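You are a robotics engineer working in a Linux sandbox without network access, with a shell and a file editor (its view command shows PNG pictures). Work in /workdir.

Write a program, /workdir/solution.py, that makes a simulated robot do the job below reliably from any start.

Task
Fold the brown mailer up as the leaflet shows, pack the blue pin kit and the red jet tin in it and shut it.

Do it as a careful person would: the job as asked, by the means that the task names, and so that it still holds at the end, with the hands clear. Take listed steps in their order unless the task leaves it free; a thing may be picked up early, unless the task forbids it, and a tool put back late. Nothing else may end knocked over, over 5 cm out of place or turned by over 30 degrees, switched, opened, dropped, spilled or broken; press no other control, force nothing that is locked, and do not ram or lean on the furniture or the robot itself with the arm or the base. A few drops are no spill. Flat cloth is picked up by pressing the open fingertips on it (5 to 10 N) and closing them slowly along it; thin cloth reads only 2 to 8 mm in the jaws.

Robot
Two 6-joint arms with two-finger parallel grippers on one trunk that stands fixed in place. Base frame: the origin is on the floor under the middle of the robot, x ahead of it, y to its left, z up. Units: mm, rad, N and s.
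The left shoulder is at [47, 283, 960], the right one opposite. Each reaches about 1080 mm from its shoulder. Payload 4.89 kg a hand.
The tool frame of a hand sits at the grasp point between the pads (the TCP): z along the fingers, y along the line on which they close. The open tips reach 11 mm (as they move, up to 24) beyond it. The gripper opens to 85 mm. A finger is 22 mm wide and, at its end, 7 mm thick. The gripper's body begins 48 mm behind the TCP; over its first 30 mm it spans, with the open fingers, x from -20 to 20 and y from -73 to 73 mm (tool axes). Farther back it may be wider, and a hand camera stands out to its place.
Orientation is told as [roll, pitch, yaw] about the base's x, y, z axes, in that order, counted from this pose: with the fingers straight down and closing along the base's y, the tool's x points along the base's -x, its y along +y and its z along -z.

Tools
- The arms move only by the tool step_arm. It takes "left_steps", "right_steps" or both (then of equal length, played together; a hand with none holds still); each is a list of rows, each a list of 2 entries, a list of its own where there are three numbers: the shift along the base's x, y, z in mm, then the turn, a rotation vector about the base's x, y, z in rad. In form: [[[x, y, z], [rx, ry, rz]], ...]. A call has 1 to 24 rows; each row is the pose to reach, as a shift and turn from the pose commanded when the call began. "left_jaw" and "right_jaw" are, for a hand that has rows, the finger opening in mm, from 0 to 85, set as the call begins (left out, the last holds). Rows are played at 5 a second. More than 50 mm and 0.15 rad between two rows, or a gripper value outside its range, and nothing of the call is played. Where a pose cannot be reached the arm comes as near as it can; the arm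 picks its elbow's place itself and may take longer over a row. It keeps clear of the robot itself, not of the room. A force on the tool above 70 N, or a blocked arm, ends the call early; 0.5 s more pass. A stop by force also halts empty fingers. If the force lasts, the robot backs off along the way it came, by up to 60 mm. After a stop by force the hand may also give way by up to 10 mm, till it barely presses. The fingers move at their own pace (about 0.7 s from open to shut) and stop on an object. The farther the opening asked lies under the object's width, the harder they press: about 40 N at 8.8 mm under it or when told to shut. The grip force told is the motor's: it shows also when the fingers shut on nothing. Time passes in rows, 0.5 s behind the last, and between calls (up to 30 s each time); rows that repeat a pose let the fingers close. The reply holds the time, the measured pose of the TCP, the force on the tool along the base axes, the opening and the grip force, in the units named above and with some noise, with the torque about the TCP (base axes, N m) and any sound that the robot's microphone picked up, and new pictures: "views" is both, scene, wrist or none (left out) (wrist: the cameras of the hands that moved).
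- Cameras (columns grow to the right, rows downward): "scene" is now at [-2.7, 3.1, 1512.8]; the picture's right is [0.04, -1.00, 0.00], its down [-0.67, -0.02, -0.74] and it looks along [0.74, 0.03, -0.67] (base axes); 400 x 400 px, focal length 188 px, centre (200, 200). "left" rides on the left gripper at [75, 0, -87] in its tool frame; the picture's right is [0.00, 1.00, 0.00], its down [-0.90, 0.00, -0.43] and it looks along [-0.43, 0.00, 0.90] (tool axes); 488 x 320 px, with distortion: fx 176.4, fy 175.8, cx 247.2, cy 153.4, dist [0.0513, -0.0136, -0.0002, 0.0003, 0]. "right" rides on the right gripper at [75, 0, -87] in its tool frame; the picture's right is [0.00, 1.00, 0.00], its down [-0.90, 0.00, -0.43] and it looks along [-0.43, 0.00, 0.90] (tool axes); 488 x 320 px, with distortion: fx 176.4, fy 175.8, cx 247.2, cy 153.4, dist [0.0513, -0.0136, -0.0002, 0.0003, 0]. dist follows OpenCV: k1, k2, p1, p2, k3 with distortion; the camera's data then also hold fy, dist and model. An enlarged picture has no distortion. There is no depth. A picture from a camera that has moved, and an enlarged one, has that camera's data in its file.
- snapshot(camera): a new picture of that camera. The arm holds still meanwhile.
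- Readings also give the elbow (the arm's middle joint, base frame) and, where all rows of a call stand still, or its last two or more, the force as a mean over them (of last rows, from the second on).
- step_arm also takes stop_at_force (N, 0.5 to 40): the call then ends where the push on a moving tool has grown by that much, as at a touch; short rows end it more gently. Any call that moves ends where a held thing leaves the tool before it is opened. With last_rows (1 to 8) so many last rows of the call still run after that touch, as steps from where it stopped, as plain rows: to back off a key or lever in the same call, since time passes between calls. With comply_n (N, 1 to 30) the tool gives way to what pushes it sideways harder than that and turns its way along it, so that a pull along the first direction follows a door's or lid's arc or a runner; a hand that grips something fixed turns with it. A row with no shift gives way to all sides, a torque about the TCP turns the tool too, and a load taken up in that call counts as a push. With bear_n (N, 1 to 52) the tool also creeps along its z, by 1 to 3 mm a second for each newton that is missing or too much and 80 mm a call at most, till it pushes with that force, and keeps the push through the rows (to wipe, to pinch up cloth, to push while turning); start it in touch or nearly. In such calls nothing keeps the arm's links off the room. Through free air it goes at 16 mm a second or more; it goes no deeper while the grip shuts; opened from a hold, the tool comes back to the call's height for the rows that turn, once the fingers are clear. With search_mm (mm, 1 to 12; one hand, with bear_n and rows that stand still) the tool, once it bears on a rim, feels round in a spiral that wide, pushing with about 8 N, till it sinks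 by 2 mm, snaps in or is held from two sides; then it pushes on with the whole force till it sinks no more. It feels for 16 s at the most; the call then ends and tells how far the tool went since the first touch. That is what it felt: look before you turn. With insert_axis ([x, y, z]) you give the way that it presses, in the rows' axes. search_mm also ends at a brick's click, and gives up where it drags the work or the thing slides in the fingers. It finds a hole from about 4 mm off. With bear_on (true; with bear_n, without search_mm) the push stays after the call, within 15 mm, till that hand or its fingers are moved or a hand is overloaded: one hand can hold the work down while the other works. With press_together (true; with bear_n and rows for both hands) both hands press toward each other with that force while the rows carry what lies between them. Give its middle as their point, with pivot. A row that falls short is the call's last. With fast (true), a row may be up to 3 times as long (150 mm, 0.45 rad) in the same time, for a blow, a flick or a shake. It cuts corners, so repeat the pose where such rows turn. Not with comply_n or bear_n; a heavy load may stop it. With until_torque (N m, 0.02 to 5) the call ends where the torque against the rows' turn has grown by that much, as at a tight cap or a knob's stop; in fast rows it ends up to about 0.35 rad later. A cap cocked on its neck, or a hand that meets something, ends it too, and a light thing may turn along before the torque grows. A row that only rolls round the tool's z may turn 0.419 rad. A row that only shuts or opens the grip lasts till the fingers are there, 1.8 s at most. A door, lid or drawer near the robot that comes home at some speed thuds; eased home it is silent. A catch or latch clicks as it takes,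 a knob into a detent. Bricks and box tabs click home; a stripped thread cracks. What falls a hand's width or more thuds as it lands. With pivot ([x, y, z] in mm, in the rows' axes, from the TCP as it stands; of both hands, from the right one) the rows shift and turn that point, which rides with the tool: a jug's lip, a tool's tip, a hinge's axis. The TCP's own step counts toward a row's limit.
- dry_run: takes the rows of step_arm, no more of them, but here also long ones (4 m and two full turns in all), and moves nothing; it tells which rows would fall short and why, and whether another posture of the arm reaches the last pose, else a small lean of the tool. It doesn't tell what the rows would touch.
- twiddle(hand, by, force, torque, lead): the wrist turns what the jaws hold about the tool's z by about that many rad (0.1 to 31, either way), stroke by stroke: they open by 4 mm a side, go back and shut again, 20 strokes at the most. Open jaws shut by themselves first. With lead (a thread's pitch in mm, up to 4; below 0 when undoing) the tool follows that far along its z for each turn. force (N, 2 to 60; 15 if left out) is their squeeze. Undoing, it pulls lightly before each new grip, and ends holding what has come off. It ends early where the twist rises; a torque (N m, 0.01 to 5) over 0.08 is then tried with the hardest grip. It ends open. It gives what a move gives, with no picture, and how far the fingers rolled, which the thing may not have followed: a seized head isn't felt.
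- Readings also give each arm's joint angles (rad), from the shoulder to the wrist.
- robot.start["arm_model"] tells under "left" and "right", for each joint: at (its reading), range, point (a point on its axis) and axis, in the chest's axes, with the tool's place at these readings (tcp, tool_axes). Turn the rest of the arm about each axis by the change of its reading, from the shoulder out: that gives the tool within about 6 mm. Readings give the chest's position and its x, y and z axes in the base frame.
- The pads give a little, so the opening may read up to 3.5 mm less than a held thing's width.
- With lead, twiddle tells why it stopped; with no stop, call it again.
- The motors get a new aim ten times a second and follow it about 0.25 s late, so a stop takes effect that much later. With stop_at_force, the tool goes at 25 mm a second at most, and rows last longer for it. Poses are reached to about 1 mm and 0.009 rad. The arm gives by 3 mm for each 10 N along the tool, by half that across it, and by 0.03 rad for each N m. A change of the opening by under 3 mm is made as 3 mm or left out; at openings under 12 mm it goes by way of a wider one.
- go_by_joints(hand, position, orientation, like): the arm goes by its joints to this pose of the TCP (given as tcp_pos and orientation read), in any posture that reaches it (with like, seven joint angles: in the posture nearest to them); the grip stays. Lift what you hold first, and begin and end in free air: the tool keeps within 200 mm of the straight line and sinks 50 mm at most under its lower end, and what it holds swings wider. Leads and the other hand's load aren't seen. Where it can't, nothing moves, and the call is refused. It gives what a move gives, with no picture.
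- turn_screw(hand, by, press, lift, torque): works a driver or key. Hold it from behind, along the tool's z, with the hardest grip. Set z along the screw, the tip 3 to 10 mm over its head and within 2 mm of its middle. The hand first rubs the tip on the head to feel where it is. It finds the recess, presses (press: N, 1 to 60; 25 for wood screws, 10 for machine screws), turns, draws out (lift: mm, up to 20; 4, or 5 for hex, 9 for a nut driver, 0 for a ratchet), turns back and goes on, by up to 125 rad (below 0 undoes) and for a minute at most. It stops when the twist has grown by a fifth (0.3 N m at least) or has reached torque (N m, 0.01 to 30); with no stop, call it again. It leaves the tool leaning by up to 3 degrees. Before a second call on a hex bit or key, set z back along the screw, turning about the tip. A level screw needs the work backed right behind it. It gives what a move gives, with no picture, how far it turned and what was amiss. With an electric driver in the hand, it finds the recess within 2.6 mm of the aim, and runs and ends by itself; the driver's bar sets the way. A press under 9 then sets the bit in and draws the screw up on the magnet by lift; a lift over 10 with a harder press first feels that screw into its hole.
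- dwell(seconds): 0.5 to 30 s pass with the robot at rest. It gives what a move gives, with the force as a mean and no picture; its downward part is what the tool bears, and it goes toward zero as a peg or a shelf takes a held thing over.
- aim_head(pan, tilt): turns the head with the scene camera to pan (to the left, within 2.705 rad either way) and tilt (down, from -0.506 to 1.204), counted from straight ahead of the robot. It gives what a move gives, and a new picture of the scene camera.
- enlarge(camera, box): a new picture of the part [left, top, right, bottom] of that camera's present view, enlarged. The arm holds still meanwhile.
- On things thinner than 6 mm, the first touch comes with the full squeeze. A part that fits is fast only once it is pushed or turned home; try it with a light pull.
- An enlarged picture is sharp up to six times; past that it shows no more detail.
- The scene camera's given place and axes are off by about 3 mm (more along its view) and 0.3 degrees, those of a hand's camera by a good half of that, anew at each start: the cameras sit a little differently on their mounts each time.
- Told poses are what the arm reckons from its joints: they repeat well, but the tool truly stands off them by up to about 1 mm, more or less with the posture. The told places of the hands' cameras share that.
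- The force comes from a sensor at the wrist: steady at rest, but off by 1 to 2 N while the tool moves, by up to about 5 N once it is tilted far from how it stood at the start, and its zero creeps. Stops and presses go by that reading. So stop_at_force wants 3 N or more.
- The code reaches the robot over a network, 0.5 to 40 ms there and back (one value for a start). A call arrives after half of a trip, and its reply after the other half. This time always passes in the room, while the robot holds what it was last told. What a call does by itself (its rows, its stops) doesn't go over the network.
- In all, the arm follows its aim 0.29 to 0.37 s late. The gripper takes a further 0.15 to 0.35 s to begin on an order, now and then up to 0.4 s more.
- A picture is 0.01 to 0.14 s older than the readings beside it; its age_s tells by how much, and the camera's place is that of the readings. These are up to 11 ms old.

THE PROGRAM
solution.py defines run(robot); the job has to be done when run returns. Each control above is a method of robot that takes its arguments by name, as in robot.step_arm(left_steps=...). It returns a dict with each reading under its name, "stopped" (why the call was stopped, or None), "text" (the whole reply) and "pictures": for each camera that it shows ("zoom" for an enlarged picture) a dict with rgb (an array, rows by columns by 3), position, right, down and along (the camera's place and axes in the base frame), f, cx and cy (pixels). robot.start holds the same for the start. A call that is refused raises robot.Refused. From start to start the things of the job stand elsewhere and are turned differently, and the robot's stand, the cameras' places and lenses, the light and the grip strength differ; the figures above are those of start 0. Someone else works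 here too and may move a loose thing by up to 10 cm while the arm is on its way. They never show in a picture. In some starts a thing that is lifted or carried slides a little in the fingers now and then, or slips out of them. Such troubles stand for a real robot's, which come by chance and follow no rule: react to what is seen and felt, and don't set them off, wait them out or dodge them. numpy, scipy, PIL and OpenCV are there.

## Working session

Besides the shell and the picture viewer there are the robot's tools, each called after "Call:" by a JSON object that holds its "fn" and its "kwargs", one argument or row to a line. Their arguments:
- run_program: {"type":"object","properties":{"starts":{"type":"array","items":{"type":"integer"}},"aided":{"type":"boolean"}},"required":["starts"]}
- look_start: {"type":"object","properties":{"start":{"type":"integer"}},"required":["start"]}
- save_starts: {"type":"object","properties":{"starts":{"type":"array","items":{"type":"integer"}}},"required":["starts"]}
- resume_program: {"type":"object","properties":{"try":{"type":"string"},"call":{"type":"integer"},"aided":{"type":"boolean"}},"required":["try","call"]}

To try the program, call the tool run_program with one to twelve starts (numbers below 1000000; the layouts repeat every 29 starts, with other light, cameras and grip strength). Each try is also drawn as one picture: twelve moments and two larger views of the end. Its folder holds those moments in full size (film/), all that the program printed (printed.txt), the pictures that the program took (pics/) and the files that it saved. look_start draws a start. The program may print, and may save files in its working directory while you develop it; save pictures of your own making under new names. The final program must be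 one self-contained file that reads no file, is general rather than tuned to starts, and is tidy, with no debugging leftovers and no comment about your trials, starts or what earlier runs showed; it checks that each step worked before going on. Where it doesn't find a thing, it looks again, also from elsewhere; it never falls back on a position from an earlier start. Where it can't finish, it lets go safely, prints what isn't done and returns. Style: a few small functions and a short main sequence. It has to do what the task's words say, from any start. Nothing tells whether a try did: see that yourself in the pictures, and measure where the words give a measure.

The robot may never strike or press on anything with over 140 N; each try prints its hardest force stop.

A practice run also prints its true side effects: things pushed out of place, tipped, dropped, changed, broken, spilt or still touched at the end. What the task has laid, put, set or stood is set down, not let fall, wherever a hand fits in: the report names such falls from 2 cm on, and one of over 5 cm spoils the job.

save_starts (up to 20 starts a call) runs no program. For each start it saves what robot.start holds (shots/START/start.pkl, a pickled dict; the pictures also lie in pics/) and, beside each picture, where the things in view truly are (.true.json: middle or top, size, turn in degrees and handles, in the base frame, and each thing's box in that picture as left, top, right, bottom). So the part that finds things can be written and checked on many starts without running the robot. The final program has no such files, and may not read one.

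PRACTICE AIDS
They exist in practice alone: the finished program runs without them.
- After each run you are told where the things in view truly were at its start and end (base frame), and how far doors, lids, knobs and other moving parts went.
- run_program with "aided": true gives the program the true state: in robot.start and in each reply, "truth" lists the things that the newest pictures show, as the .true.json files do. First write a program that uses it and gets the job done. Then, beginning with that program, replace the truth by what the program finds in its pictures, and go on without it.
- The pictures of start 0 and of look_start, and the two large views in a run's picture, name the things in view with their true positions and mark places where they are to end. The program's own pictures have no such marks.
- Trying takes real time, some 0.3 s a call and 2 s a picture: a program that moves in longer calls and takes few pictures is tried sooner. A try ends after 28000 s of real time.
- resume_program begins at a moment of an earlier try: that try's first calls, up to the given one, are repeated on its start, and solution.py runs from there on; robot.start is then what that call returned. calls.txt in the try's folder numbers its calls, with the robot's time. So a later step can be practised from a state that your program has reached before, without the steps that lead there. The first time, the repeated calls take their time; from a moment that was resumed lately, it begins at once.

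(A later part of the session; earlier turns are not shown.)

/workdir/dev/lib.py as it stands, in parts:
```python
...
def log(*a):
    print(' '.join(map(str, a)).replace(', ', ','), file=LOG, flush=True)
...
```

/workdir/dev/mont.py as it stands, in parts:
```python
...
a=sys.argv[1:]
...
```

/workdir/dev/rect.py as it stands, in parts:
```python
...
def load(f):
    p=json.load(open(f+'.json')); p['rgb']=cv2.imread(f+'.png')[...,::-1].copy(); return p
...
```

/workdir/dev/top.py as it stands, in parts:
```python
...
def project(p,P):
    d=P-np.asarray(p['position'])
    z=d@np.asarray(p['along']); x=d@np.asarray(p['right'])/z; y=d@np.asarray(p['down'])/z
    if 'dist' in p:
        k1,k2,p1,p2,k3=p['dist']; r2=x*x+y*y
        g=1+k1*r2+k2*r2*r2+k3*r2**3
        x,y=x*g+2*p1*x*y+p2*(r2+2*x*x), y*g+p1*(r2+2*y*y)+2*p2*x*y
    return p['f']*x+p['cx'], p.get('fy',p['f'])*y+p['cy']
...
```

```bash
cd /workdir/dev; for f in e5.py e10.py e9.py e8.py e7.py e6.py mk.sh show.sh mock.py model.py top.py rect.py mont.py geo.py; do echo "=== $f"; cat $f; done
```

```text
=== e5.py
def run(robot):
    g = Rig(robot); g.frame_truth()
    pull(g, 628, 0, -90); g.zoom()
    up = (lambda: 0) if MOCK(g) else g.frame_truth
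    up(); front_wall(g); up(); back_wall(g); up(); ears(g, 1); ears(g, -1); up(); side(g, 1)
=== e10.py
def run(robot):
    g = Rig(robot); g.set_frame(627, -1, -90); W = g.W
    if MOCK(g):
        state(g, bw=90, l=0, fw=90, tf=49, rlw=90, llw=90, **{a + b: 90 for a in 'lr' for b in ('fe', 'be', 'ow', 'wt', 'iw')})
        g.move(left=[W((-150, 130, 100), tool((-50, 22)))], right=[on_flap(g, 1, 91, 50, 85)], jaws=dict(left=0, right=30))
    else:
        g.zoom(half=220); g.frame_truth()
        g.move(left=[g.by('left', (0, 30, 0)), g.by('left', (-150, 40, 60))], step=35)
    pin_side(g); look(g); shut(g)
=== e9.py
def run(robot):
    g = Rig(robot); g.set_frame(630, -1, -91); state(g, bw=90, l=0, fw=90, **{a + b: 90 for a in 'lr' for b in ('fe', 'be', 'ow', 'wt', 'iw')})
    if MOCK(g): g.move(right=[held(g, 1, 1, up=70)], left=[g.W((-90, 0, 100), tool())], jaws=dict(left=0, right=24))
    else: g.zoom(half=420); g.frame_truth()
    g.move(left=[g.W((-200, -20, 130), tool((-20, 0)))])
    pack(g, 'red jet tin', 'right', 12, 47); pack(g, 'blue pin kit', 'left', -20)
    wing(g, 1); leave_flap(g, -1); look(g); wing(g, -1); flap(g); shut(g)
=== e8.py
def run(robot):
    g = Rig(robot); g.set_frame(632, -1, -91)
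    g.zoom(); g.frame_truth()
    seat(g, 1); raise_side(g, -1); roll_side(g, -1); seat(g, -1)
=== e7.py
def run(robot):
    g = Rig(robot); g.set_frame(632, -1, -91); s = 1; h, o = 'right', 'left'; W = g.W
    g.zoom(); g.frame_truth()
    def jaw(lean, z, w, out=1.5):
        a = np.radians(lean)
        return W((s * (99.7 + out - w / 2 * np.cos(a)), 0, z + w / 2 * np.sin(a)), tool((lean * s, 0)), w)
    for w, a, z in ((40, 26, 19), (34, 15, 15), (29, 3, 11)):
        g.move(**{h: [jaw(a, z, w)]}, jaws={h: w}, turn=0.08, hold=1, tag='close'); g.zoom(half=200)
    g.move(**{h: [jaw(8, 11, 26, 0)]}, jaws={h: 20}, turn=0.05, hold=1, tag='shear'); g.zoom(half=200)
    g.move(**{h: [jaw(14, 11, 21, 0)]}, jaws={h: 16}, turn=0.05, hold=1, tag='shear'); g.zoom(half=200)
    g.move(**{h: [jaw(6, 11, 13, 0)]}, jaws={h: 12}, turn=0.05, hold=1, tag='back'); g.zoom(half=200)
    g.move(**{h: [jaw(0, 11, 9.7, 0)]}, jaws={h: 0}, hold=3, tag='pinch'); g.zoom(half=200)
    g.move(**{h: [jaw(0, 12, 9.7, 0)]}, jaws={h: 20}, hold=2, tag='open'); g.zoom(half=200)
    for _ in range(2):
        if not g.move(**{h: [jaw(0, 100, 9.7, 0)]}, tag='up')['stopped']: break
    look(g, 'free')
=== e6.py
def run(robot):
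    g = Rig(robot); g.set_frame(632, -1, -91); state(g, bw=82, l=-27, fw=77, rfe=90, lfe=90, rbe=90, lbe=90)
    if MOCK(g): g.move(right=[g.W((15, 0, 25), tool((10, -5)))], left=[g.W((-185, 130, 110), tool((-60, 0)))], jaws=dict(left=0, right=0))
    else: g.zoom(); g.frame_truth()
    raise_side(g, 1); roll_side(g, 1)
    if MOCK(g): raise_side(g, -1); roll_side(g, -1)
=== mk.sh
#!/bin/bash
cd /workdir/dev; cat lib.py "$@" > ../solution.py
=== show.sh
#!/bin/bash
# show.sh [first log line] [first picture index]
cd /workdir; date; R=$(ls -d runs/* | tail -1)
python3 - "$R" "${2:-0}" <<'P'
import glob,os,subprocess,sys
fs=[os.path.basename(f).split('_')[0] for f in sorted(glob.glob(sys.argv[1]+'/pics/*.png')) if not os.path.basename(f).startswith('000')]
k=sys.argv[2]
fs=[fs[int(i)] for i in k.split(',')] if ',' in k else fs[int(k):]
subprocess.run(['python3','dev/mont.py']+fs)
P
tail -n +${1:-1} $R/log.txt | cut -c1-260
=== mock.py
"""kinematic stand-in for the robot: reports reach errors and clearances per call"""
import sys, os, pickle, json, numpy as np
from model import *
DOWN = np.diag([-1., 1, -1])
class Mock:
    class Refused(Exception): pass
    def __init__(s, start=2, verbose=True):
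        s.mock = True; s.start = pickle.load(open(f'/workdir/shots/{start}/start.pkl', 'rb')); s.verbose = verbose
        s.start['truth'] = [t for c in ('scene', 'left', 'right') for t in json.load(open(f'/workdir/shots/{start}/pics/000_{c}.true.json'))['things']]
        s.p = {h: (np.array(s.start[h + '_tcp_pos']), DOWN.copy()) for h in ('left', 'right')}
        s.q = {h: ik(h, *s.p[h], home(h))[0] for h in s.p}; s.w = {h: 85 for h in s.p}; s.n = 0; s.rig = None; s.edge = 548
    def reply(s, stopped=None):
        r = dict(stopped=stopped, text='', t=0, pictures=s.start['pictures'])
        for h, (p, R) in s.p.items():
            r[h + '_tcp_pos'] = p.tolist(); r[h + '_orientation'] = Rot.from_matrix(R @ DOWN).as_euler('xyz').tolist()
            r[h + '_width'] = s.w[h]; r[h + '_wrist_force'] = [0, 0, 0]; r[h + '_wrist_torque'] = [0, 0, 0]; r[h + '_grip_force'] = 0; r[h + '_joint angles'] = np.insert(s.q[h], 2, 0).tolist()
        return r
    def step_arm(s, **k):
        s.n += 1; p0 = dict(s.p); hs = [h for h in s.p if h + '_steps' in k]; n = len(k[hs[0] + '_steps']); stopped = None
        for h in hs: s.w[h] = k.get(h + '_jaw', s.w[h])
        worst = {}
        def rec(key, v, info=''):
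            if key not in worst or v < worst[key][0]: worst[key] = (v, info)
        for i in range(n):
            for h in hs:
                d, rv = k[h + '_steps'][i]; s.p[h] = (p0[h][0] + d, Rot.from_rotvec(rv).as_matrix() @ p0[h][1])
                if 'stop_at_force' in k and d[2] < -0.9 * np.linalg.norm(d):
                    z = cloud(*s.p[h], s.w[h])['pad'][:, 2].min()
                    if z < 741: s.p[h] = (s.p[h][0] + (0, 0, 741 - z), s.p[h][1]); stopped = 'force'
            if (i % 2 == 1 and 'stop_at_force' not in k) or i == n - 1 or stopped:
                for h in hs:
                    q = s.q[h]; s.q[h], e = ik(h, *s.p[h], q); rec('reach', -e, f'{h} row{i} {np.round(s.q[h], 1)}')
                    rec('sing', 100 * abs(np.sin(s.q[h][4])), h); rec('elbow', 100 * s.q[h][2], h)
                C = {h: cloud(*s.p[h], s.w[h]) for h in s.p}; A = {h: caps(h, s.q[h]) for h in s.p}
                if np.linalg.norm(s.p['left'][0] - s.p['right'][0]) < 420:
                    g = gap(C['left'], C['right']); rec('hands', g[0], f'{g[1:]} row{i}')
                    rec('arms', min(armgap(A['left'], C['right']), armgap(A['right'], C['left']), armarm(A['left'], A['right'])))
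                for h in hs:
                    for part, P in C[h].items():
                        if part != 'pad': rec('table', np.maximum(P[:, 2] - 740, s.edge - P[:, 0]).min(), f'{h} {part}')
                    rec('table', min(max(p[2] - 740, s.edge - p[0]) - r for p, r in seg(A[h])), h + ' arm')
                    if s.rig and getattr(s.rig[0], 'state', None) is not None:
                        g = s.rig[0]; Pn = {k2: P @ g.M.T + g.o for k2, P in panels(g.state).items()}
                        for nm, P in Pn.items():
                            for part, Q in C[h].items():
                                if part != 'pad' and not (g.state.get(nm) is None and nm in g.state): rec('card', cKDTree(Q).query(P)[0].min() - 1.5, f'{h} {part} {nm} row{i}')
            if stopped: break
        lim = dict(reach=-1, sing=25, elbow=35, hands=15, arms=15, table=6, card=5)
        msg = [f'{k2}={v[0]:.0f} {v[1]}' for k2, v in worst.items() if v[0] < lim[k2]]
        if msg: print(s.n, s.rig and s.rig[1], '|', '; '.join(msg))
        return s.reply(stopped)
    def go_by_joints(s, hand, position, orientation, like=None):
        s.p[hand] = (np.array(position), Rot.from_euler('xyz', orientation).as_matrix() @ DOWN)
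        s.q[hand], e = ik(hand, *s.p[hand], s.q[hand] if like is None else np.array(like)[IDX]); return s.reply()
    def __getattr__(s, n): return lambda **k: s.reply()
def panels(st):
    out = {}
    def add(name, T, o, d, ax, half, L, key=None):
        a = st.get(key or name, 0)
        if a is None or T is None: return None
        o, d, ax = (np.array(x, float) for x in (o, d, ax)); Rh = Rot.from_rotvec(np.cross(d, (0, 0, 1)) * np.radians(a)).as_matrix()
        T2 = (T[0] @ Rh, T[0] @ (o - Rh @ o) + T[1])
        r, t = np.meshgrid(np.linspace(0, L, max(2, int(L / 4))), np.linspace(-1, 1, 30)); r, t = r.ravel(), t.ravel()
        lo, hi = (np.interp(r, half[0], half[k]) for k in (1, 2))
        out[name] = (o + r[:, None] * d + (lo + (hi - lo) * (t + 1) / 2)[:, None] * ax) @ T2[0].T + T2[1]
        return T2
    I = (np.eye(3), np.array([0, 0, 1.5])); c = lambda w: ([0], [-w], [w])
    F = add('fw', I, (0, -56.5, 0), (0, -1, 0), (1, 0, 0), c(95), 62); B = add('bw', I, (0, 56.5, 0), (0, 1, 0), (1, 0, 0), c(95), 63)
    Ld = add('l', B, (0, 119.5, 0), (0, 1, 0), (1, 0, 0), c(87), 109.5); add('tf', Ld, (0, 229, 0), (0, 1, 0), (1, 0, 0), ([0, 40, 56], [-82, -82, -66], [82, 82, 66]), 56.5)
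    for s, n in ((1, 'r'), (-1, 'l')):
        ear = ([0, 27, 51], [2.5] * 3, [60, 58.5, 44])
        add(n + 'fe', F, (95 * s, -56.5, 0), (s, 0, 0), (0, -1, 0), ear, 51); add(n + 'be', B, (95 * s, 56.5, 0), (s, 0, 0), (0, 1, 0), ear, 51)
        add(n + 'lw', Ld, (87 * s, 119.5, 0), (s, 0, 0), (0, 1, 0), ([0, 20, 40, 54], [2, 9, 27, 48], [102, 96, 88, 83]), 54)
        O = add(n + 'ow', I, (98.2 * s, 0, 0), (s, 0, 0), (0, 1, 0), c(58), 63.2); T = add(n + 'wt', O, (161.4 * s, 0, 0), (s, 0, 0), (0, 1, 0), c(53), 6.6)
        add(n + 'iw', T, (168 * s, 0, 0), (s, 0, 0), (0, 1, 0), c(52), 60)
    return out
if __name__ == '__main__':
    os.chdir('/tmp'); ns = {}; exec(open('/workdir/solution.py').read(), ns); ns['run'](Mock(int(sys.argv[1]) if len(sys.argv) > 1 else 2))
=== model.py
"""offline arm / hand model for reach and clearance checks"""
import pickle, numpy as np
from scipy.spatial.transform import Rotation as Rot
from scipy.spatial import cKDTree
from scipy.optimize import least_squares
AM = pickle.load(open('/workdir/shots/0/start.pkl', 'rb'))['arm_model']
IDX = [0, 1, 3, 4, 5, 6]
def fk(h, q):
    m = AM[h]; R = np.eye(3); t = np.zeros(3); pts = []
    for i, a in zip(IDX, q):
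        p = np.array(m['point'][i]); Ri = Rot.from_rotvec(np.array(m['axis'][i]) * (a - m['at'][i])).as_matrix()
        pts.append(R @ p + t + (0, 0, 960))
        t = R @ (p - Ri @ p) + t; R = R @ Ri
    return R @ np.array(m['tcp']) + t + (0, 0, 960), R @ np.array(m['tool_axes']).T, pts
def home(h): return np.array(AM[h]['at'])[IDX]
def ik(h, p, R, q0):
    lo, hi = np.array(AM[h]['range'])[IDX].T
    def f(q):
        P, Q, _ = fk(h, q)
        return np.r_[P - p, 300 * Rot.from_matrix(Q @ R.T).as_rotvec(), 0.01 * (q - q0)]
    r = least_squares(f, np.clip(q0, lo + 1e-4, hi - 1e-4), bounds=(lo, hi), xtol=1e-5, ftol=1e-5, max_nfev=40)
    return r.x, np.linalg.norm(r.fun[:6])
def box(x, y, z, s=3):
    g = [np.linspace(a, b, max(2, int(abs(b - a) / s) + 1)) for a, b in (x, y, z)]
    P = np.stack(np.meshgrid(*g, indexing='ij'), -1); m = np.ones(P.shape[:3], bool); m[1:-1, 1:-1, 1:-1] = False
    return P[m]
def link(a, b, r, hx):
    a, b = np.array(a, float), np.array(b, float); L = np.linalg.norm(b - a); d = (b - a) / L; n = np.array([-d[1], d[0]])
    P = box((-hx, hx), (-r * .8, L + r * .8), (-r, r)); yz = a + P[:, 1:2] * d + P[:, 2:3] * n
    return np.c_[P[:, 0], yz]
def cyl(r, z0, z1):
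    a, z = np.meshgrid(np.linspace(0, 2 * np.pi, 40), np.arange(z0, z1, 6.)); return np.c_[r * np.cos(a.ravel()), r * np.sin(a.ravel()), z.ravel()]
_c = {}
def hand(w):
    """dict of point clouds in the tool frame"""
    w = round(w)
    if w in _c: return _c[w]
    Z = 138.4; s = np.arcsin((w / 2 - 5.6) / 57.5); t = np.radians(40) - s
    J = np.array([13.2 + 57.5 * np.sin(s), 60.9 + 57.5 * np.cos(s) - Z]); C = J + (18, -6.5); tip = J[1] + 44.5
    D = np.array([30.6, 54.9 - Z]); K = D + (31.5 * np.cos(t) + 4.1 * np.sin(t), 31.5 * np.sin(t) - 4.1 * np.cos(t))
    pad = box((-11, 11), (w / 2, w / 2 + 7.3), (tip - 37.5, tip), 1.8)
    back = box((-7.5, 7.5), (w / 2 + 7, w / 2 + 14), (tip - 37, tip - 17))
    links = np.vstack([link((w / 2 + 10, tip - 33), C, 5, 7.5), link(J, C, 6, 13), link(C, K, 6, 11), link(K, D, 6, 10), link((13.2, 60.9 - Z), J, 6, 19.5)])
    two = lambda P: np.vstack([P, P * (1, -1, 1)])
    body = np.vstack([box((-30, 30), (-42, 42), (-100, -68), 5), cyl(38, -160, -90), cyl(42, -285, -160), box((-58, -36), (-18, 18), (-165, -125), 5)])
    cam = np.vstack([box((65, 100), (-14, 14), (-118, -82), 4), box((36, 85), (-5, 5), (-140, -110), 5)])
    _c[w] = dict(pad=two(pad), link=two(np.vstack([back, links])), body=body, cam=cam)
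    return _c[w]
def cloud(p, R, w): return {k: P @ R.T + p for k, P in hand(w).items()}
def caps(h, q):
    _, R, P = fk(h, q); ax = Rot.from_rotvec(np.array(AM[h]['axis'][0]) * (q[0] - AM[h]['at'][0])).apply(AM[h]['axis'][1]) * (1 if h == 'left' else -1)
    e = P[2] - ax * 131
    u = (P[5] - P[4]); w3 = P[5] - R[:, 2] * 100; d5 = (w3 - P[4]) / np.linalg.norm(w3 - P[4])
    return [(P[1], e, 55), (e, P[2], 58), (P[2], P[3], 42), (P[3] + ax * 20, P[4], 42), (P[4] - d5 * 25, w3, 42)]
def seg(c, n=12): return [(a + (b - a) * t, r) for a, b, r in c for t in np.linspace(0, 1, n)]
def gap(A, B):
    return min((cKDTree(P).query(Q)[0].min(), k, l) for k, P in A.items() for l, Q in B.items())
def armgap(ca, B):
    S = seg(ca); T = cKDTree(np.vstack(list(B.values())))
    return min(T.query(p)[0] - r for p, r in S)
def armarm(ca, cb):
    A, B = seg(ca), seg(cb); return min(np.linalg.norm(p - q) - r - s for p, r in A for q, s in B)
=== top.py
import pickle, numpy as np, cv2, json, sys
def project(p,P):
    d=P-np.asarray(p['position'])
    z=d@np.asarray(p['along']); x=d@np.asarray(p['right'])/z; y=d@np.asarray(p['down'])/z
    if 'dist' in p:
        k1,k2,p1,p2,k3=p['dist']; r2=x*x+y*y
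        g=1+k1*r2+k2*r2*r2+k3*r2**3
        x,y=x*g+2*p1*x*y+p2*(r2+2*x*x), y*g+p1*(r2+2*y*y)+2*p2*x*y
    return p['f']*x+p['cx'], p.get('fy',p['f'])*y+p['cy']
def top(p,x0=400,x1=1400,y0=-750,y1=750,res=3,z=741):
    X,Y=np.meshgrid(np.arange(x1,x0,-res),np.arange(y1,y0,-res),indexing='ij')
    u,v=project(p,np.stack([X,Y,np.full(X.shape,z)],-1).astype(float))
    return cv2.remap(p['rgb'],(u-.5).astype('f4'),(v-.5).astype('f4'),cv2.INTER_CUBIC)
if __name__=='__main__':
    ims=[]
    for s in range(20):
        st=pickle.load(open(f'shots/{s}/start.pkl','rb'))
        im=top(st['pictures']['scene'],res=4).copy()
        cv2.putText(im,str(s),(5,20),0,.7,(255,255,0),2)
        ims.append(im)
    M=np.vstack([np.hstack(ims[i*4:i*4+4]) for i in range(5)])
    cv2.imwrite('pics/a.png',M[...,::-1])
=== rect.py
import json, numpy as np, cv2
from top import project
def load(f):
    p=json.load(open(f+'.json')); p['rgb']=cv2.imread(f+'.png')[...,::-1].copy(); return p
if __name__=='__main__':
    a=np.radians(-85); M=np.array([[np.cos(a),-np.sin(a),0],[np.sin(a),np.cos(a),0],[0,0,1]]); o=np.array([708,0,743.])
    k=3
    U,V=np.meshgrid(np.arange(-250,250,1/k),np.arange(310,-140,-1/k))
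    P=o+np.stack([U,V,0*U],-1)@M.T
    out=None
    for n in ['002_right','003_zoom','004_zoom','005_zoom','006_zoom']:
        p=load('/workdir/runs/005_start2/pics/'+n)
        u,v=project(p,P)
        im=cv2.remap(p['rgb'],(u-.5).astype('f4'),(v-.5).astype('f4'),cv2.INTER_CUBIC)
        m=(u>2)&(u<485)&(v>2)&(v<318)
        if out is None: out=im
        else: out[m]=im[m]
    for x in range(-250,251,50):
        cv2.line(out,((x+250)*k,0),((x+250)*k,2000),(255,255,255),1); cv2.putText(out,str(x),((x+250)*k+2,12),0,.5,(255,255,0))
    for y in range(-100,301,50):
        cv2.line(out,(0,(310-y)*k),(2000,(310-y)*k),(255,255,255),1); cv2.putText(out,str(y),(2,(310-y)*k-2),0,.5,(255,255,0))
    cv2.imwrite('/workdir/pics/a.png',out[...,::-1])
=== mont.py
import sys, glob, cv2, numpy as np, os
runs=sorted(glob.glob('/workdir/runs/*'))
a=sys.argv[1:]
run=runs[-1]
if a and not a[0].isdigit() and a[0][0]=='r': run=glob.glob('/workdir/runs/'+a[0][1:]+'*')[0]; a=a[1:]
fs=[f for f in sorted(glob.glob(run+'/pics/*.png')) if (int(os.path.basename(f).split('_')[0]) in map(int,a) if a else not os.path.basename(f).startswith('000'))]
n=len(fs); cols=min(n,4 if n>6 else 3); H=400 if n>6 else 480
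ims=[]
for f in fs:
    im=cv2.imread(f); k=H/max(im.shape[:2]) 
    im=cv2.resize(im,None,fx=k,fy=k,interpolation=cv2.INTER_CUBIC)
    im=(255*(im/255.)**0.75).astype('u1')
    t=np.zeros((H if any(cv2.imread(q).shape[0]==400 for q in fs) else int(H*.66),H,3),'u1'); t[:im.shape[0],:im.shape[1]]=im[:H,:H]
    cv2.putText(t,os.path.basename(f)[:-4],(4,16),0,.5,(0,255,255),1); ims.append(t)
while len(ims)%cols: ims.append(ims[0]*0)
cv2.imwrite('/workdir/pics/a.png',np.vstack([np.hstack(ims[i:i+cols]) for i in range(0,len(ims),cols)]))
print(run,n)
=== geo.py
import json, numpy as np, pickle, cv2
from top import *
acc={}
for s in range(29):
    d={}
    for c in ['scene','left','right']:
        for t in json.load(open(f'/workdir/shots/{s}/pics/000_{c}.true.json'))['things']:
            d[t['name']]=t
    if s>=20: print(s,[(k[:8],v.get('centre',v.get('top')),v['yaw']) for k,v in d.items() if 'size' in v and 'inside' not in k])
    m=d['brown mailer']; a=np.radians(m['yaw']); R=np.array([[np.cos(a),np.sin(a),0],[-np.sin(a),np.cos(a),0],[0,0,1]])
    c=np.array(m['centre'])
    for k,v in d.items():
        if 'mailer' in k:
            for f in ['centre','pivot','top']:
                if f in v: acc.setdefault((k,f),[]).append(R@(np.array(v[f])-c))
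            if 'handles' in v: acc.setdefault((k,'h'),[]).append(R@(np.array(v['handles'][0])-c))
            if 'axis' in v: acc.setdefault((k,'ax'),[]).append(R@(np.array(v['axis'])))
for k in sorted(acc): print(k,len(acc[k]),np.round(np.mean(acc[k],0),1),np.round(np.std(acc[k],0),1))
ims=[]
for s in range(20,29):
    st=pickle.load(open(f'/workdir/shots/{s}/start.pkl','rb'))
    im=top(st['pictures']['scene'],res=4).copy()
    cv2.putText(im,str(s),(5,20),0,.7,(255,255,0),2)
    ims.append(im)
M=np.vstack([np.hstack(ims[i*3:i*3+3]) for i in range(3)])
cv2.imwrite('/workdir/pics/a.png',M[...,::-1])
```

```bash
cd /workdir; ls shots/2 shots/2/pics; cat shots/2/pics/000_scene.true.json | python3 -c "
import json,sys
d=json.load(sys.stdin)
for t in (d if isinstance(d,list) else d.get('things',d)): print(t)"; cat shots/2/pics/000_scene.json; cat shots/2/pics/000_left.json; ls runs/028_start2 runs/028_start2/pics | head -60
```

```text
shots/2:
pics
start.pkl

shots/2/pics:
000_left.json
000_left.png
000_left.true.json
000_right.json
000_right.png
000_right.true.json
000_scene.json
000_scene.png
000_scene.true.json
{'name': 'brown mailer', 'centre': [708.0, 0.0, 741.0], 'size': [196.0, 113.0, 3.0], 'yaw': -85.0, 'tilt': 0, 'foot_top_z': [740.0, 743.0], 'box': [185, 154, 223, 171]}
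{'name': 'blue pin kit', 'centre': [789.0, 340.0, 749.0], 'size': [85.0, 50.0, 18.0], 'yaw': -41.0, 'tilt': 0, 'foot_top_z': [740.0, 758.0], 'box': [134, 143, 152, 157]}
{'name': 'brown mailer inside', 'top': [712.0, 0.0, 743.0], 'size': [152.0, 86.0], 'yaw': -85.0}
{'name': 'red jet tin', 'centre': [772.0, -315.0, 749.0], 'size': [52.0, 52.0, 18.0], 'yaw': 118.0, 'tilt': 0, 'foot_top_z': [740.0, 758.0], 'box': [256, 149, 267, 158]}
{'name': 'brown mailer left inner wall', 'centre': [692.0, 199.0, 741.0], 'handles': [[690.0, 222.0, 741.0]], 'moves': 'turns', 'axis': [1.0, 0.08, 0.0], 'pivot': [695.0, 168.0, 741.0], 'now': 0.0, 'shut_open': [90.0, 0.0], 'box': [160, 157, 172, 172]}
{'name': 'brown mailer left wall top', 'centre': [695.0, 164.0, 741.0], 'moves': 'turns', 'axis': [1.0, 0.08, 0.0], 'pivot': [695.0, 161.0, 741.0], 'now': 0.0, 'shut_open': [90.0, 0.0]}
{'name': 'brown mailer left outer wall', 'centre': [698.0, 130.0, 741.0], 'moves': 'turns', 'axis': [1.0, 0.08, 0.0], 'pivot': [700.0, 98.0, 741.0], 'now': -0.0, 'shut_open': [90.0, 0.0], 'box': [173, 156, 186, 172]}
{'name': 'brown mailer left front ear', 'centre': [612.0, 113.0, 741.0], 'handles': [[615.0, 132.0, 741.0]], 'moves': 'turns', 'axis': [1.0, 0.08, 0.0], 'pivot': [612.0, 87.0, 741.0], 'now': -0.0, 'shut_open': [90.0, 0.0], 'box': [176, 172, 187, 181]}
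{'name': 'brown mailer left back ear', 'centre': [785.0, 127.0, 741.0], 'handles': [[780.0, 146.0, 741.0]], 'moves': 'turns', 'axis': [1.0, 0.08, 0.0], 'pivot': [789.0, 102.0, 741.0], 'now': 0.0, 'shut_open': [90.0, 0.0], 'box': [176, 148, 186, 156]}
{'name': 'brown mailer left lid wing', 'centre': [874.0, 124.0, 741.0], 'handles': [[883.0, 148.0, 741.0]], 'moves': 'turns', 'axis': [1.0, 0.08, 0.0], 'pivot': [874.0, 101.0, 741.0], 'now': 0.0, 'shut_open': [90.0, 0.0], 'box': [177, 136, 187, 148]}
{'name': 'brown mailer right front ear', 'centre': [632.0, -127.0, 741.0], 'handles': [[637.0, -146.0, 741.0]], 'moves': 'turns', 'axis': [-1.0, -0.08, 0.0], 'pivot': [628.0, -102.0, 741.0], 'now': -0.0, 'shut_open': [90.0, 0.0], 'box': [223, 169, 234, 179]}
{'name': 'brown mailer right inner wall', 'centre': [725.0, -198.0, 741.0], 'handles': [[727.0, -222.0, 741.0]], 'moves': 'turns', 'axis': [-1.0, -0.08, 0.0], 'pivot': [722.0, -167.0, 741.0], 'now': 0.0, 'shut_open': [90.0, 0.0], 'box': [234, 153, 248, 168]}
{'name': 'brown mailer right wall top', 'centre': [722.0, -164.0, 741.0], 'moves': 'turns', 'axis': [-1.0, -0.08, 0.0], 'pivot': [722.0, -161.0, 741.0], 'now': 0.0, 'shut_open': [90.0, 0.0]}
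{'name': 'brown mailer right outer wall', 'centre': [719.0, -129.0, 741.0], 'moves': 'turns', 'axis': [-1.0, -0.08, 0.0], 'pivot': [716.0, -98.0, 741.0], 'now': -0.0, 'shut_open': [90.0, 0.0], 'box': [221, 153, 236, 170]}
{'name': 'brown mailer front wall', 'centre': [621.0, -7.0, 741.0], 'moves': 'turns', 'axis': [-0.08, 1.0, 0.0], 'pivot': [652.0, -5.0, 741.0], 'now': 0.0, 'shut_open': [90.0, 0.0], 'box': [186, 169, 225, 181]}
{'name': 'brown mailer back wall', 'centre': [796.0, 7.0, 741.0], 'moves': 'turns', 'axis': [0.08, -1.0, 0.0], 'pivot': [765.0, 5.0, 741.0], 'now': -0.0, 'shut_open': [90.0, 0.0], 'box': [185, 146, 220, 156]}
{"position": [-16.2, 1.4, 1492.9], "right": [0.0192, -0.9998, 0.0], "down": [-0.8399, -0.0161, -0.5425], "along": [0.5424, 0.0104, -0.8401], "f": 191.5, "cx": 200.0, "cy": 200.0, "age_s": 0.05}{"position": [605.8, 328.5, 1076.9], "right": [-0.0012, 1.0, -0.0019], "down": [0.9033, 0.002, 0.4291], "along": [0.4291, -0.0012, -0.9033], "f": 176.4, "cx": 247.2, "cy": 153.4, "fy": 175.8, "dist": [0.0513, -0.0136, -0.0002, 0.0003, 0], "model": "radial", "age_s": 0.038}runs/028_start2:
calls.txt
film
film.png
log.txt
pics
printed.txt
solution.py

runs/028_start2/pics:
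322_zoom.json
322_zoom.png
323_scene.json
323_scene.png
324_zoom.json
324_zoom.png
328_zoom.json
328_zoom.png
332_zoom.json
332_zoom.png
335_zoom.json
335_zoom.png
338_zoom.json
338_zoom.png
341_zoom.json
341_zoom.png
344_zoom.json
344_zoom.png
346_zoom.json
346_zoom.png
348_zoom.json
348_zoom.png
351_zoom.json
351_zoom.png
354_zoom.json
354_zoom.png
```

```bash
cd /workdir; python3 - <<'P'
import pickle, numpy as np, cv2
ims=[]
for s in [2,5,9,13,14,19,23,27,24]:
    st=pickle.load(open(f'shots/{s}/start.pkl','rb'))
    im=st['pictures']['scene']['rgb'].copy()
    cv2.putText(im,str(s),(5,20),0,.7,(255,255,0),2)
    ims.append(im)
M=np.vstack([np.hstack(ims[i*3:i*3+3]) for i in range(3)])
cv2.imwrite('pics/a.png',M[...,::-1])
print({k:(v if k not in('pictures','arm_model') else '...') for k,v in st.items()})
P
python3 dev/mont.py r028 >/dev/null; cp pics/a.png pics/b.png; python3 - <<'P'
import pickle, numpy as np, cv2
ims=[]
for s in [2,5,9,13,14,19,23,27,24]:
    st=pickle.load(open(f'/workdir/shots/{s}/start.pkl','rb'))
    im=st['pictures']['scene']['rgb'].copy()
    cv2.putText(im,str(s),(5,20),0,.7,(255,255,0),2)
    ims.append(im)
M=np.vstack([np.hstack(ims[i*3:i*3+3]) for i in range(3)])
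cv2.imwrite('/workdir/pics/a.png',M[...,::-1])
P
```

```text
{'stopped': None, 'text': 't: 0.0\nleft_tcp_pos: [388.1, 625.5, 987.6]\nleft_orientation: [0.0, 0.0, -0.002]\nleft_wrist_force: [0.0, 0.0, 0.0]\nleft_wrist_torque: [0.0, 0.0, 0.0]\nleft_width: 85.1\nleft_grip_force: 0.0\nleft_joint angles: [-0.915, -0.243, 0.0, 2.187, 1.944, 1.571, -0.916]\nleft_elbow: [3.0, 335.1, 1371.9]\nright_tcp_pos: [604.4, -214.7, 1042.6]\nright_orientation: [0.0, 0.0, 0.0]\nright_wrist_force: [0.0, 0.0, 0.0]\nright_wrist_torque: [0.0, 0.0, 0.0]\nright_width: 85.1\nright_grip_force: 0.0\nright_joint angles: [0.129, 0.202, 0.0, 1.606, 1.808, 1.571, 0.129]\nright_elbow: [142.7, -402.1, 1376.0]\nchest position: [-0.0, -0.2, 959.9]\nchest axes: [[1.0, -0.0004, 0.0], [0.0004, 1.0, 0.0], [0.0, 0.0, 1.0]]\nhead pan, tilt: [-0.086, 0.86]', 't': 0.0, 'left_tcp_pos': [388.1, 625.5, 987.6], 'left_orientation': [0.0, 0.0, -0.002], 'left_wrist_force': [0.0, 0.0, 0.0], 'left_wrist_torque': [0.0, 0.0, 0.0], 'left_width': 85.1, 'left_grip_force': 0.0, 'left_joint angles': [-0.915, -0.243, 0.0, 2.187, 1.944, 1.571, -0.916], 'left_elbow': [3.0, 335.1, 1371.9], 'right_tcp_pos': [604.4, -214.7, 1042.6], 'right_orientation': [0.0, 0.0, 0.0], 'right_wrist_force': [0.0, 0.0, 0.0], 'right_wrist_torque': [0.0, 0.0, 0.0], 'right_width': 85.1, 'right_grip_force': 0.0, 'right_joint angles': [0.129, 0.202, 0.0, 1.606, 1.808, 1.571, 0.129], 'right_elbow': [142.7, -402.1, 1376.0], 'chest position': [-0.0, -0.2, 959.9], 'chest axes': [[1.0, -0.0004, 0.0], [0.0004, 1.0, 0.0], [0.0, 0.0, 1.0]], 'head pan, tilt': [-0.086, 0.86], 'pictures': '...', 'arm_model': '...'}
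```

View /workdir/pics/a.png

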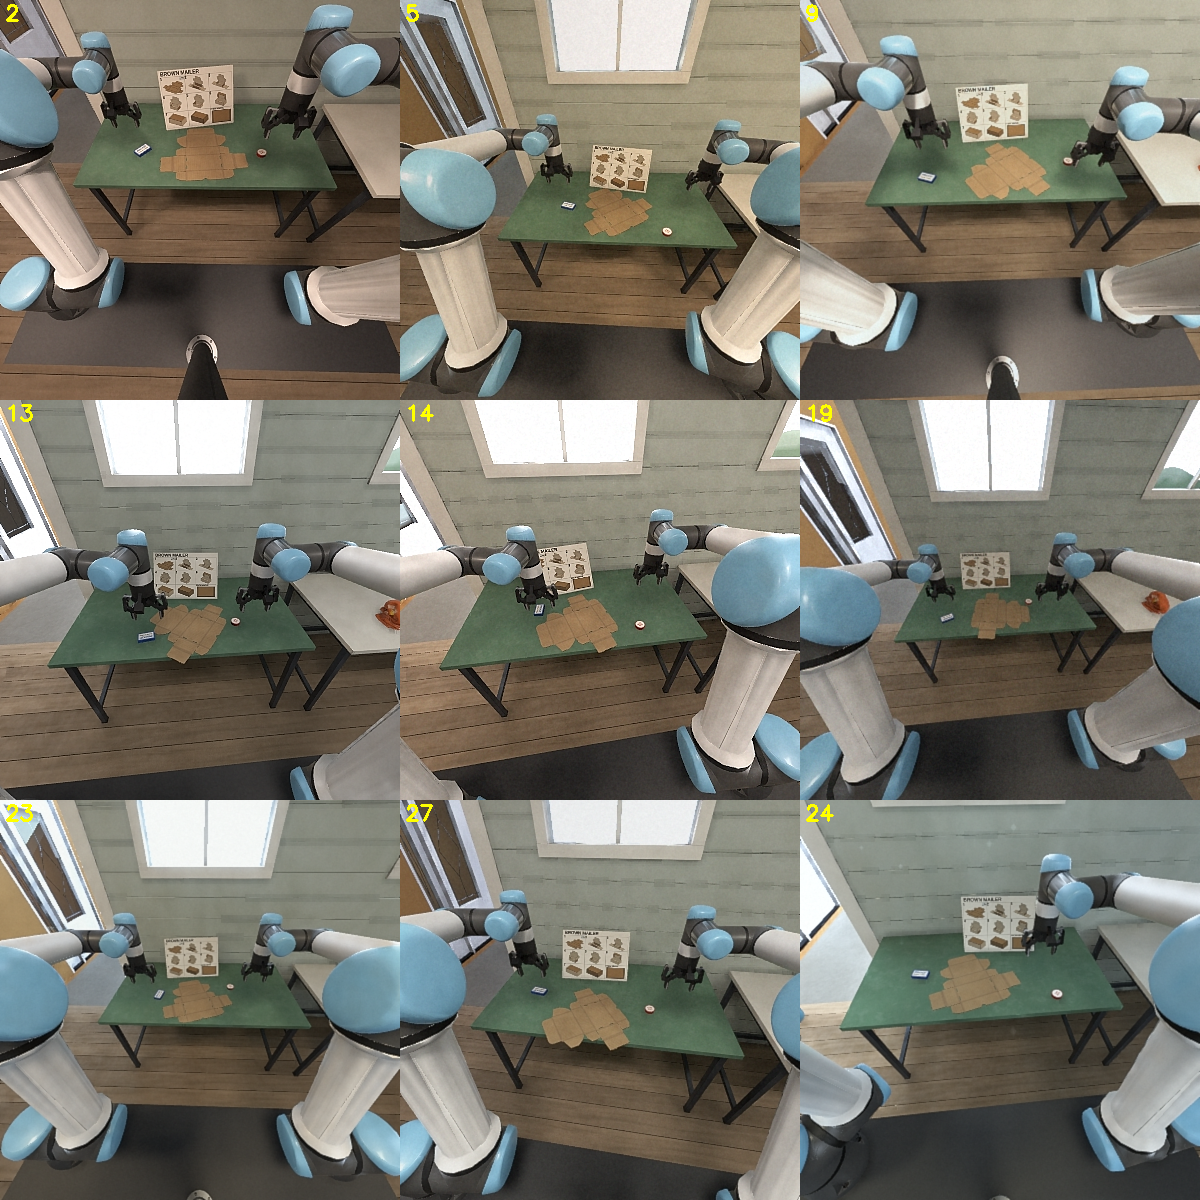

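View /workdir/pics/b.png

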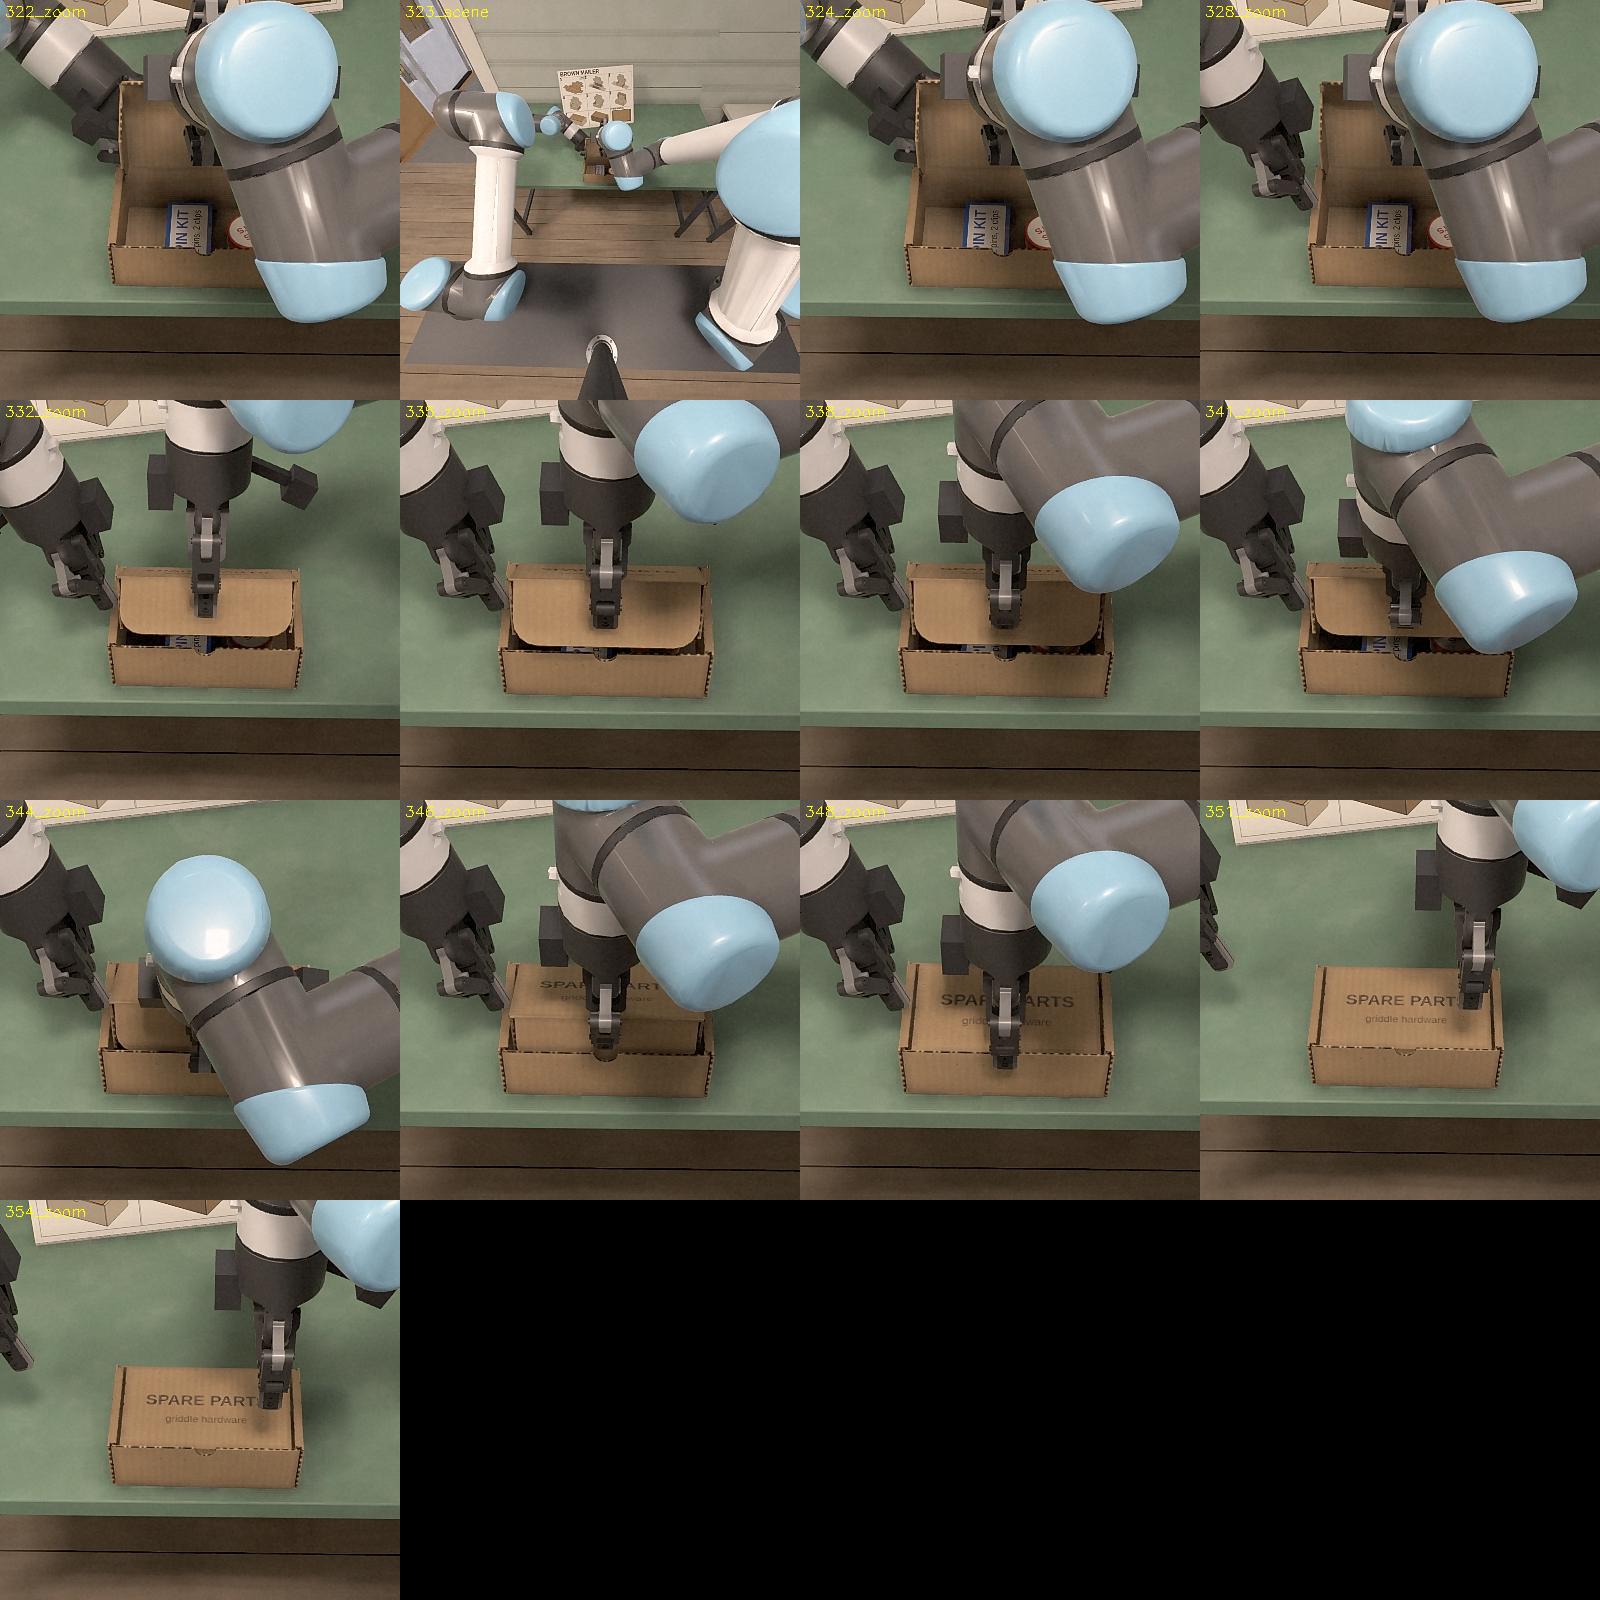

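```bash
cd /workdir/dev; cat > tr.py <<'P'
import json, pickle, numpy as np
def truth(s):
    d={}
    for c in ['scene','left','right']:
        for t in json.load(open(f'/workdir/shots/{s}/pics/000_{c}.true.json'))['things']: d[t['name']]=t
    return d
def start(s): return pickle.load(open(f'/workdir/shots/{s}/start.pkl','rb'))
_ref=None
def pts(d): return {(k,f):np.array(v[f] if f!='handles' else v[f][0])[:2] for k,v in d.items() if 'mailer' in k for f in ('centre','pivot','handles','top') if f in v}
def R2(a): a=np.radians(a); return np.array([[np.cos(a),-np.sin(a)],[np.sin(a),np.cos(a)]])
def ref():
    global _ref
    if _ref is None:
        acc={}
        for s in range(29):
            d=truth(s); m=d['brown mailer']
            for k,p in pts(d).items(): acc.setdefault(k,[]).append(R2(m['yaw']).T@(p-m['centre'][:2]))
        r={k:np.mean(v,0) for k,v in acc.items()}; _ref={}
        for (k,f),p in r.items():
            o=k.replace('left','X').replace('right','left').replace('X','right')
            _ref[k,f]=(p+r.get((o,f),p*(-1,1))*(-1,1))/2
    return _ref
def pose(d, keep=lambda k: True):
    P=pts(d); K=[k for k in P if k in ref() and keep(k)]; A=np.array([ref()[k] for k in K]); B=np.array([P[k] for k in K])
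    a,b=A-A.mean(0),B-B.mean(0); yaw=np.degrees(np.arctan2((a[:,0]*b[:,1]-a[:,1]*b[:,0]).sum(),(a*b).sum()))
    return np.r_[B.mean(0)-R2(yaw)@A.mean(0),yaw]
P
python3 - <<'P'
from tr import *
from top import project
import cv2
np.set_printoptions(precision=2,suppress=True,linewidth=200)
for s in range(29):
    d=truth(s); x=pose(d); st=start(s); out=[]
    rng=np.random.default_rng(0)
    for c in ('scene','left','right'):
        p=st['pictures'][c]; im=np.log(cv2.GaussianBlur(p['rgb'].astype('f4'),(0,0),.8)+4)
        def smp(uv):
            P=np.c_[uv@R2(x[2]).T+x[:2],np.full(len(uv),741.)]; u,v=project(p,P); ok=(u>1)&(v>1)&(u<im.shape[1]-1)&(v<im.shape[0]-1)&(P[:,0]>660)
            if ok.sum()<20: return np.full(3,np.nan)
            q=im[v[ok].astype(int),u[ok].astype(int)]; return np.median(np.c_[q[:,0]-q[:,1],q[:,1]-q[:,2],np.exp(q[:,1])/100],0)
        a=rng.uniform(0,6.28,400)
        out+=[smp(rng.uniform((-80,-100),(80,260),(400,2))),smp(np.c_[np.cos(a),np.sin(a)]*270+(0,50))]
    print(s,np.round(x,1),*out)
P
```

```text
0 [ 769.1   41.  -103.3] [0.18 0.3  1.33] [-0.24  0.2   1.09] [0.16 0.3  1.52] [-0.25  0.2   1.31] [0.2  0.34 1.35] [-0.2   0.23  1.13]
1 [690.2 134.  -68.2] [0.31 0.36 0.94] [-0.12  0.26  0.77] [0.18 0.3  1.31] [-0.22  0.2   1.04] [0.21 0.31 0.97] [-0.19  0.22  0.78]
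2 [708.4   0.1 -85.3] [0.29 0.37 1.1 ] [-0.12  0.27  1.02] [0.29 0.37 1.13] [-0.11  0.26  1.  ] [0.13 0.21 1.27] [-0.18  0.2   1.21]
3 [779.5  61.8 -68.2] [0.25 0.37 1.13] [-0.16  0.26  0.9 ] [0.27 0.4  1.25] [-0.12  0.29  0.95] [0.13 0.22 1.07] [-0.16  0.26  1.24]
4 [ 754.    86.6 -131.5] [0.23 0.28 1.28] [-0.19  0.16  1.02] [0.06 0.1  1.  ] [-0.24  0.14  0.97] [0.21 0.26 1.11] [-0.2   0.14  0.9 ]
5 [754.2 -88.9 -56.7] [0.26 0.43 1.16] [-0.13  0.33  1.09] [0.22 0.41 1.43] [-0.15  0.31  1.23] [0.21 0.4  1.71] [-0.15  0.29  1.46]
6 [ 736.    34.1 -128.5] [0.24 0.38 1.47] [-0.16  0.28  1.21] [0.22 0.34 1.16] [0.08 0.14 0.4 ] [0.2  0.35 1.29] [-0.19  0.25  1.1 ]
7 [732.3 153.4 -68.9] [0.25 0.36 1.32] [-0.15  0.24  1.13] [0.19 0.32 1.41] [-0.2   0.22  1.16] [0.19 0.35 1.3 ] [-0.19  0.25  1.07]
8 [675.8 -23.1 -68.2] [0.21 0.33 1.28] [-0.2   0.23  1.04] [0.18 0.33 1.31] [-0.21  0.24  1.12] [0.18 0.32 1.43] [-0.21  0.22  1.18]
9 [ 786.  -105.2   35.2] [0.21 0.35 1.54] [-0.17  0.26  1.29] [0.27 0.38 1.51] [-0.11  0.29  1.3 ] [0.27 0.33 1.64] [-0.1   0.25  1.43]
10 [687.7 -41.9 -64.8] [0.25 0.34 1.03] [-0.17  0.24  0.87] [0.3  0.37 1.21] [-0.09  0.29  1.05] [0.19 0.31 1.38] [-0.2   0.2   1.09]
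11 [738.7  24.6 -83.8] [0.21 0.32 1.12] [-0.21  0.22  1.04] [0.22 0.32 1.48] [-0.15  0.21  1.23] [0.19 0.31 1.61] [-0.19  0.22  1.45]
12 [701.2 -48.  -80. ] [0.22 0.3  0.99] [-0.21  0.18  0.86] [0.23 0.31 1.33] [-0.16  0.19  1.05] [0.2  0.31 1.46] [-0.18  0.2   1.23]
13 [773.8 -65.1 -33.3] [0.2  0.3  1.12] [-0.22  0.19  0.87] [0.17 0.26 1.4 ] [-0.21  0.13  1.11] [0.21 0.3  1.31] [-0.18  0.2   1.03]
14 [757.7 -50.2  18.8] [0.24 0.34 1.23] [-0.18  0.24  1.  ] [0.19 0.35 1.37] [-0.21  0.25  1.06] [0.22 0.36 1.36] [-0.17  0.25  1.09]
15 [702.2 -99.  -64.1] [0.22 0.32 1.3 ] [-0.21  0.19  1.02] [0.17 0.3  1.41] [-0.24  0.16  1.09] [0.21 0.31 1.21] [-0.18  0.19  0.95]
16 [ 731.4   45.4 -102.6] [0.23 0.33 1.05] [-0.17  0.23  0.86] [0.16 0.23 1.24] [-0.17  0.21  1.27] [0.24 0.33 1.16] [-0.15  0.22  0.92]
17 [ 772.5   -2.8 -120.9] [0.24 0.35 0.8 ] [-0.18  0.24  0.73] [0.14 0.22 0.4 ] [-0.13  0.24  1.  ] [0.18 0.31 0.86] [-0.22  0.2   0.72]
18 [751.9  28.3 -43.3] [0.2  0.29 1.14] [-0.21  0.21  1.01] [0.17 0.29 1.3 ] [-0.21  0.18  1.17] [0.15 0.28 1.41] [-0.15  0.12  0.49]
19 [795.7   4.9 172.5] [0.2  0.32 0.96] [-0.21  0.22  0.85] [0.16 0.31 1.24] [-0.25  0.2   1.07] [0.19 0.31 1.28] [-0.21  0.22  1.09]
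20 [764.4  25.4 -49.4] [0.19 0.25 0.92] [-0.22  0.15  0.79] [0.19 0.29 1.29] [-0.21  0.18  1.03] [0.23 0.31 1.41] [-0.16  0.18  1.1 ]
21 [737.7  69.6 -75.3] [0.22 0.3  1.46] [-0.17  0.19  1.21] [0.2  0.31 1.52] [-0.18  0.21  1.25] [0.18 0.26 1.24] [-0.15  0.2   1.06]
22 [772.3 120.1 -29.7] [0.15 0.31 1.4 ] [-0.24  0.2   1.15] [0.11 0.28 1.46] [-0.28  0.16  1.12] [0.11 0.3  1.69] [-0.27  0.17  1.27]
23 [753.9  34.1 -72.6] [0.2  0.33 1.11] [-0.21  0.23  0.93] [0.19 0.31 1.77] [-0.18  0.22  1.48] [0.16 0.3  1.58] [-0.22  0.21  1.31]
24 [728.   45.8 -72.6] [0.14 0.27 1.25] [-0.28  0.17  1.06] [0.03 0.04 0.48] [-0.03  0.    0.47] [0.18 0.29 1.26] [-0.22  0.18  1.03]
25 [ 716.2  105.  -112.5] [0.23 0.31 0.89] [-0.19  0.21  0.72] [0.25 0.33 0.88] [-0.18  0.22  0.72] [0.24 0.32 0.97] [-0.16  0.22  0.81]
26 [716.2 -43.9 -19.3] [0.18 0.34 1.29] [-0.23  0.24  1.09] [0.17 0.33 1.28] [-0.23  0.21  1.06] [0.2  0.35 1.22] [-0.21  0.23  0.99]
27 [768.6 122.3  34.1] [0.19 0.32 1.24] [-0.21  0.22  1.04] [0.19 0.32 1.51] [-0.2   0.22  1.25] [0.23 0.34 1.33] [-0.16  0.23  1.05]
28 [ 731.8    3.  -123.3] [0.27 0.4  1.18] [-0.13  0.29  1.05] [0.23 0.38 1.3 ] [-0.16  0.28  1.01] [0.26 0.39 1.25] [-0.12  0.28  1.16]
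```

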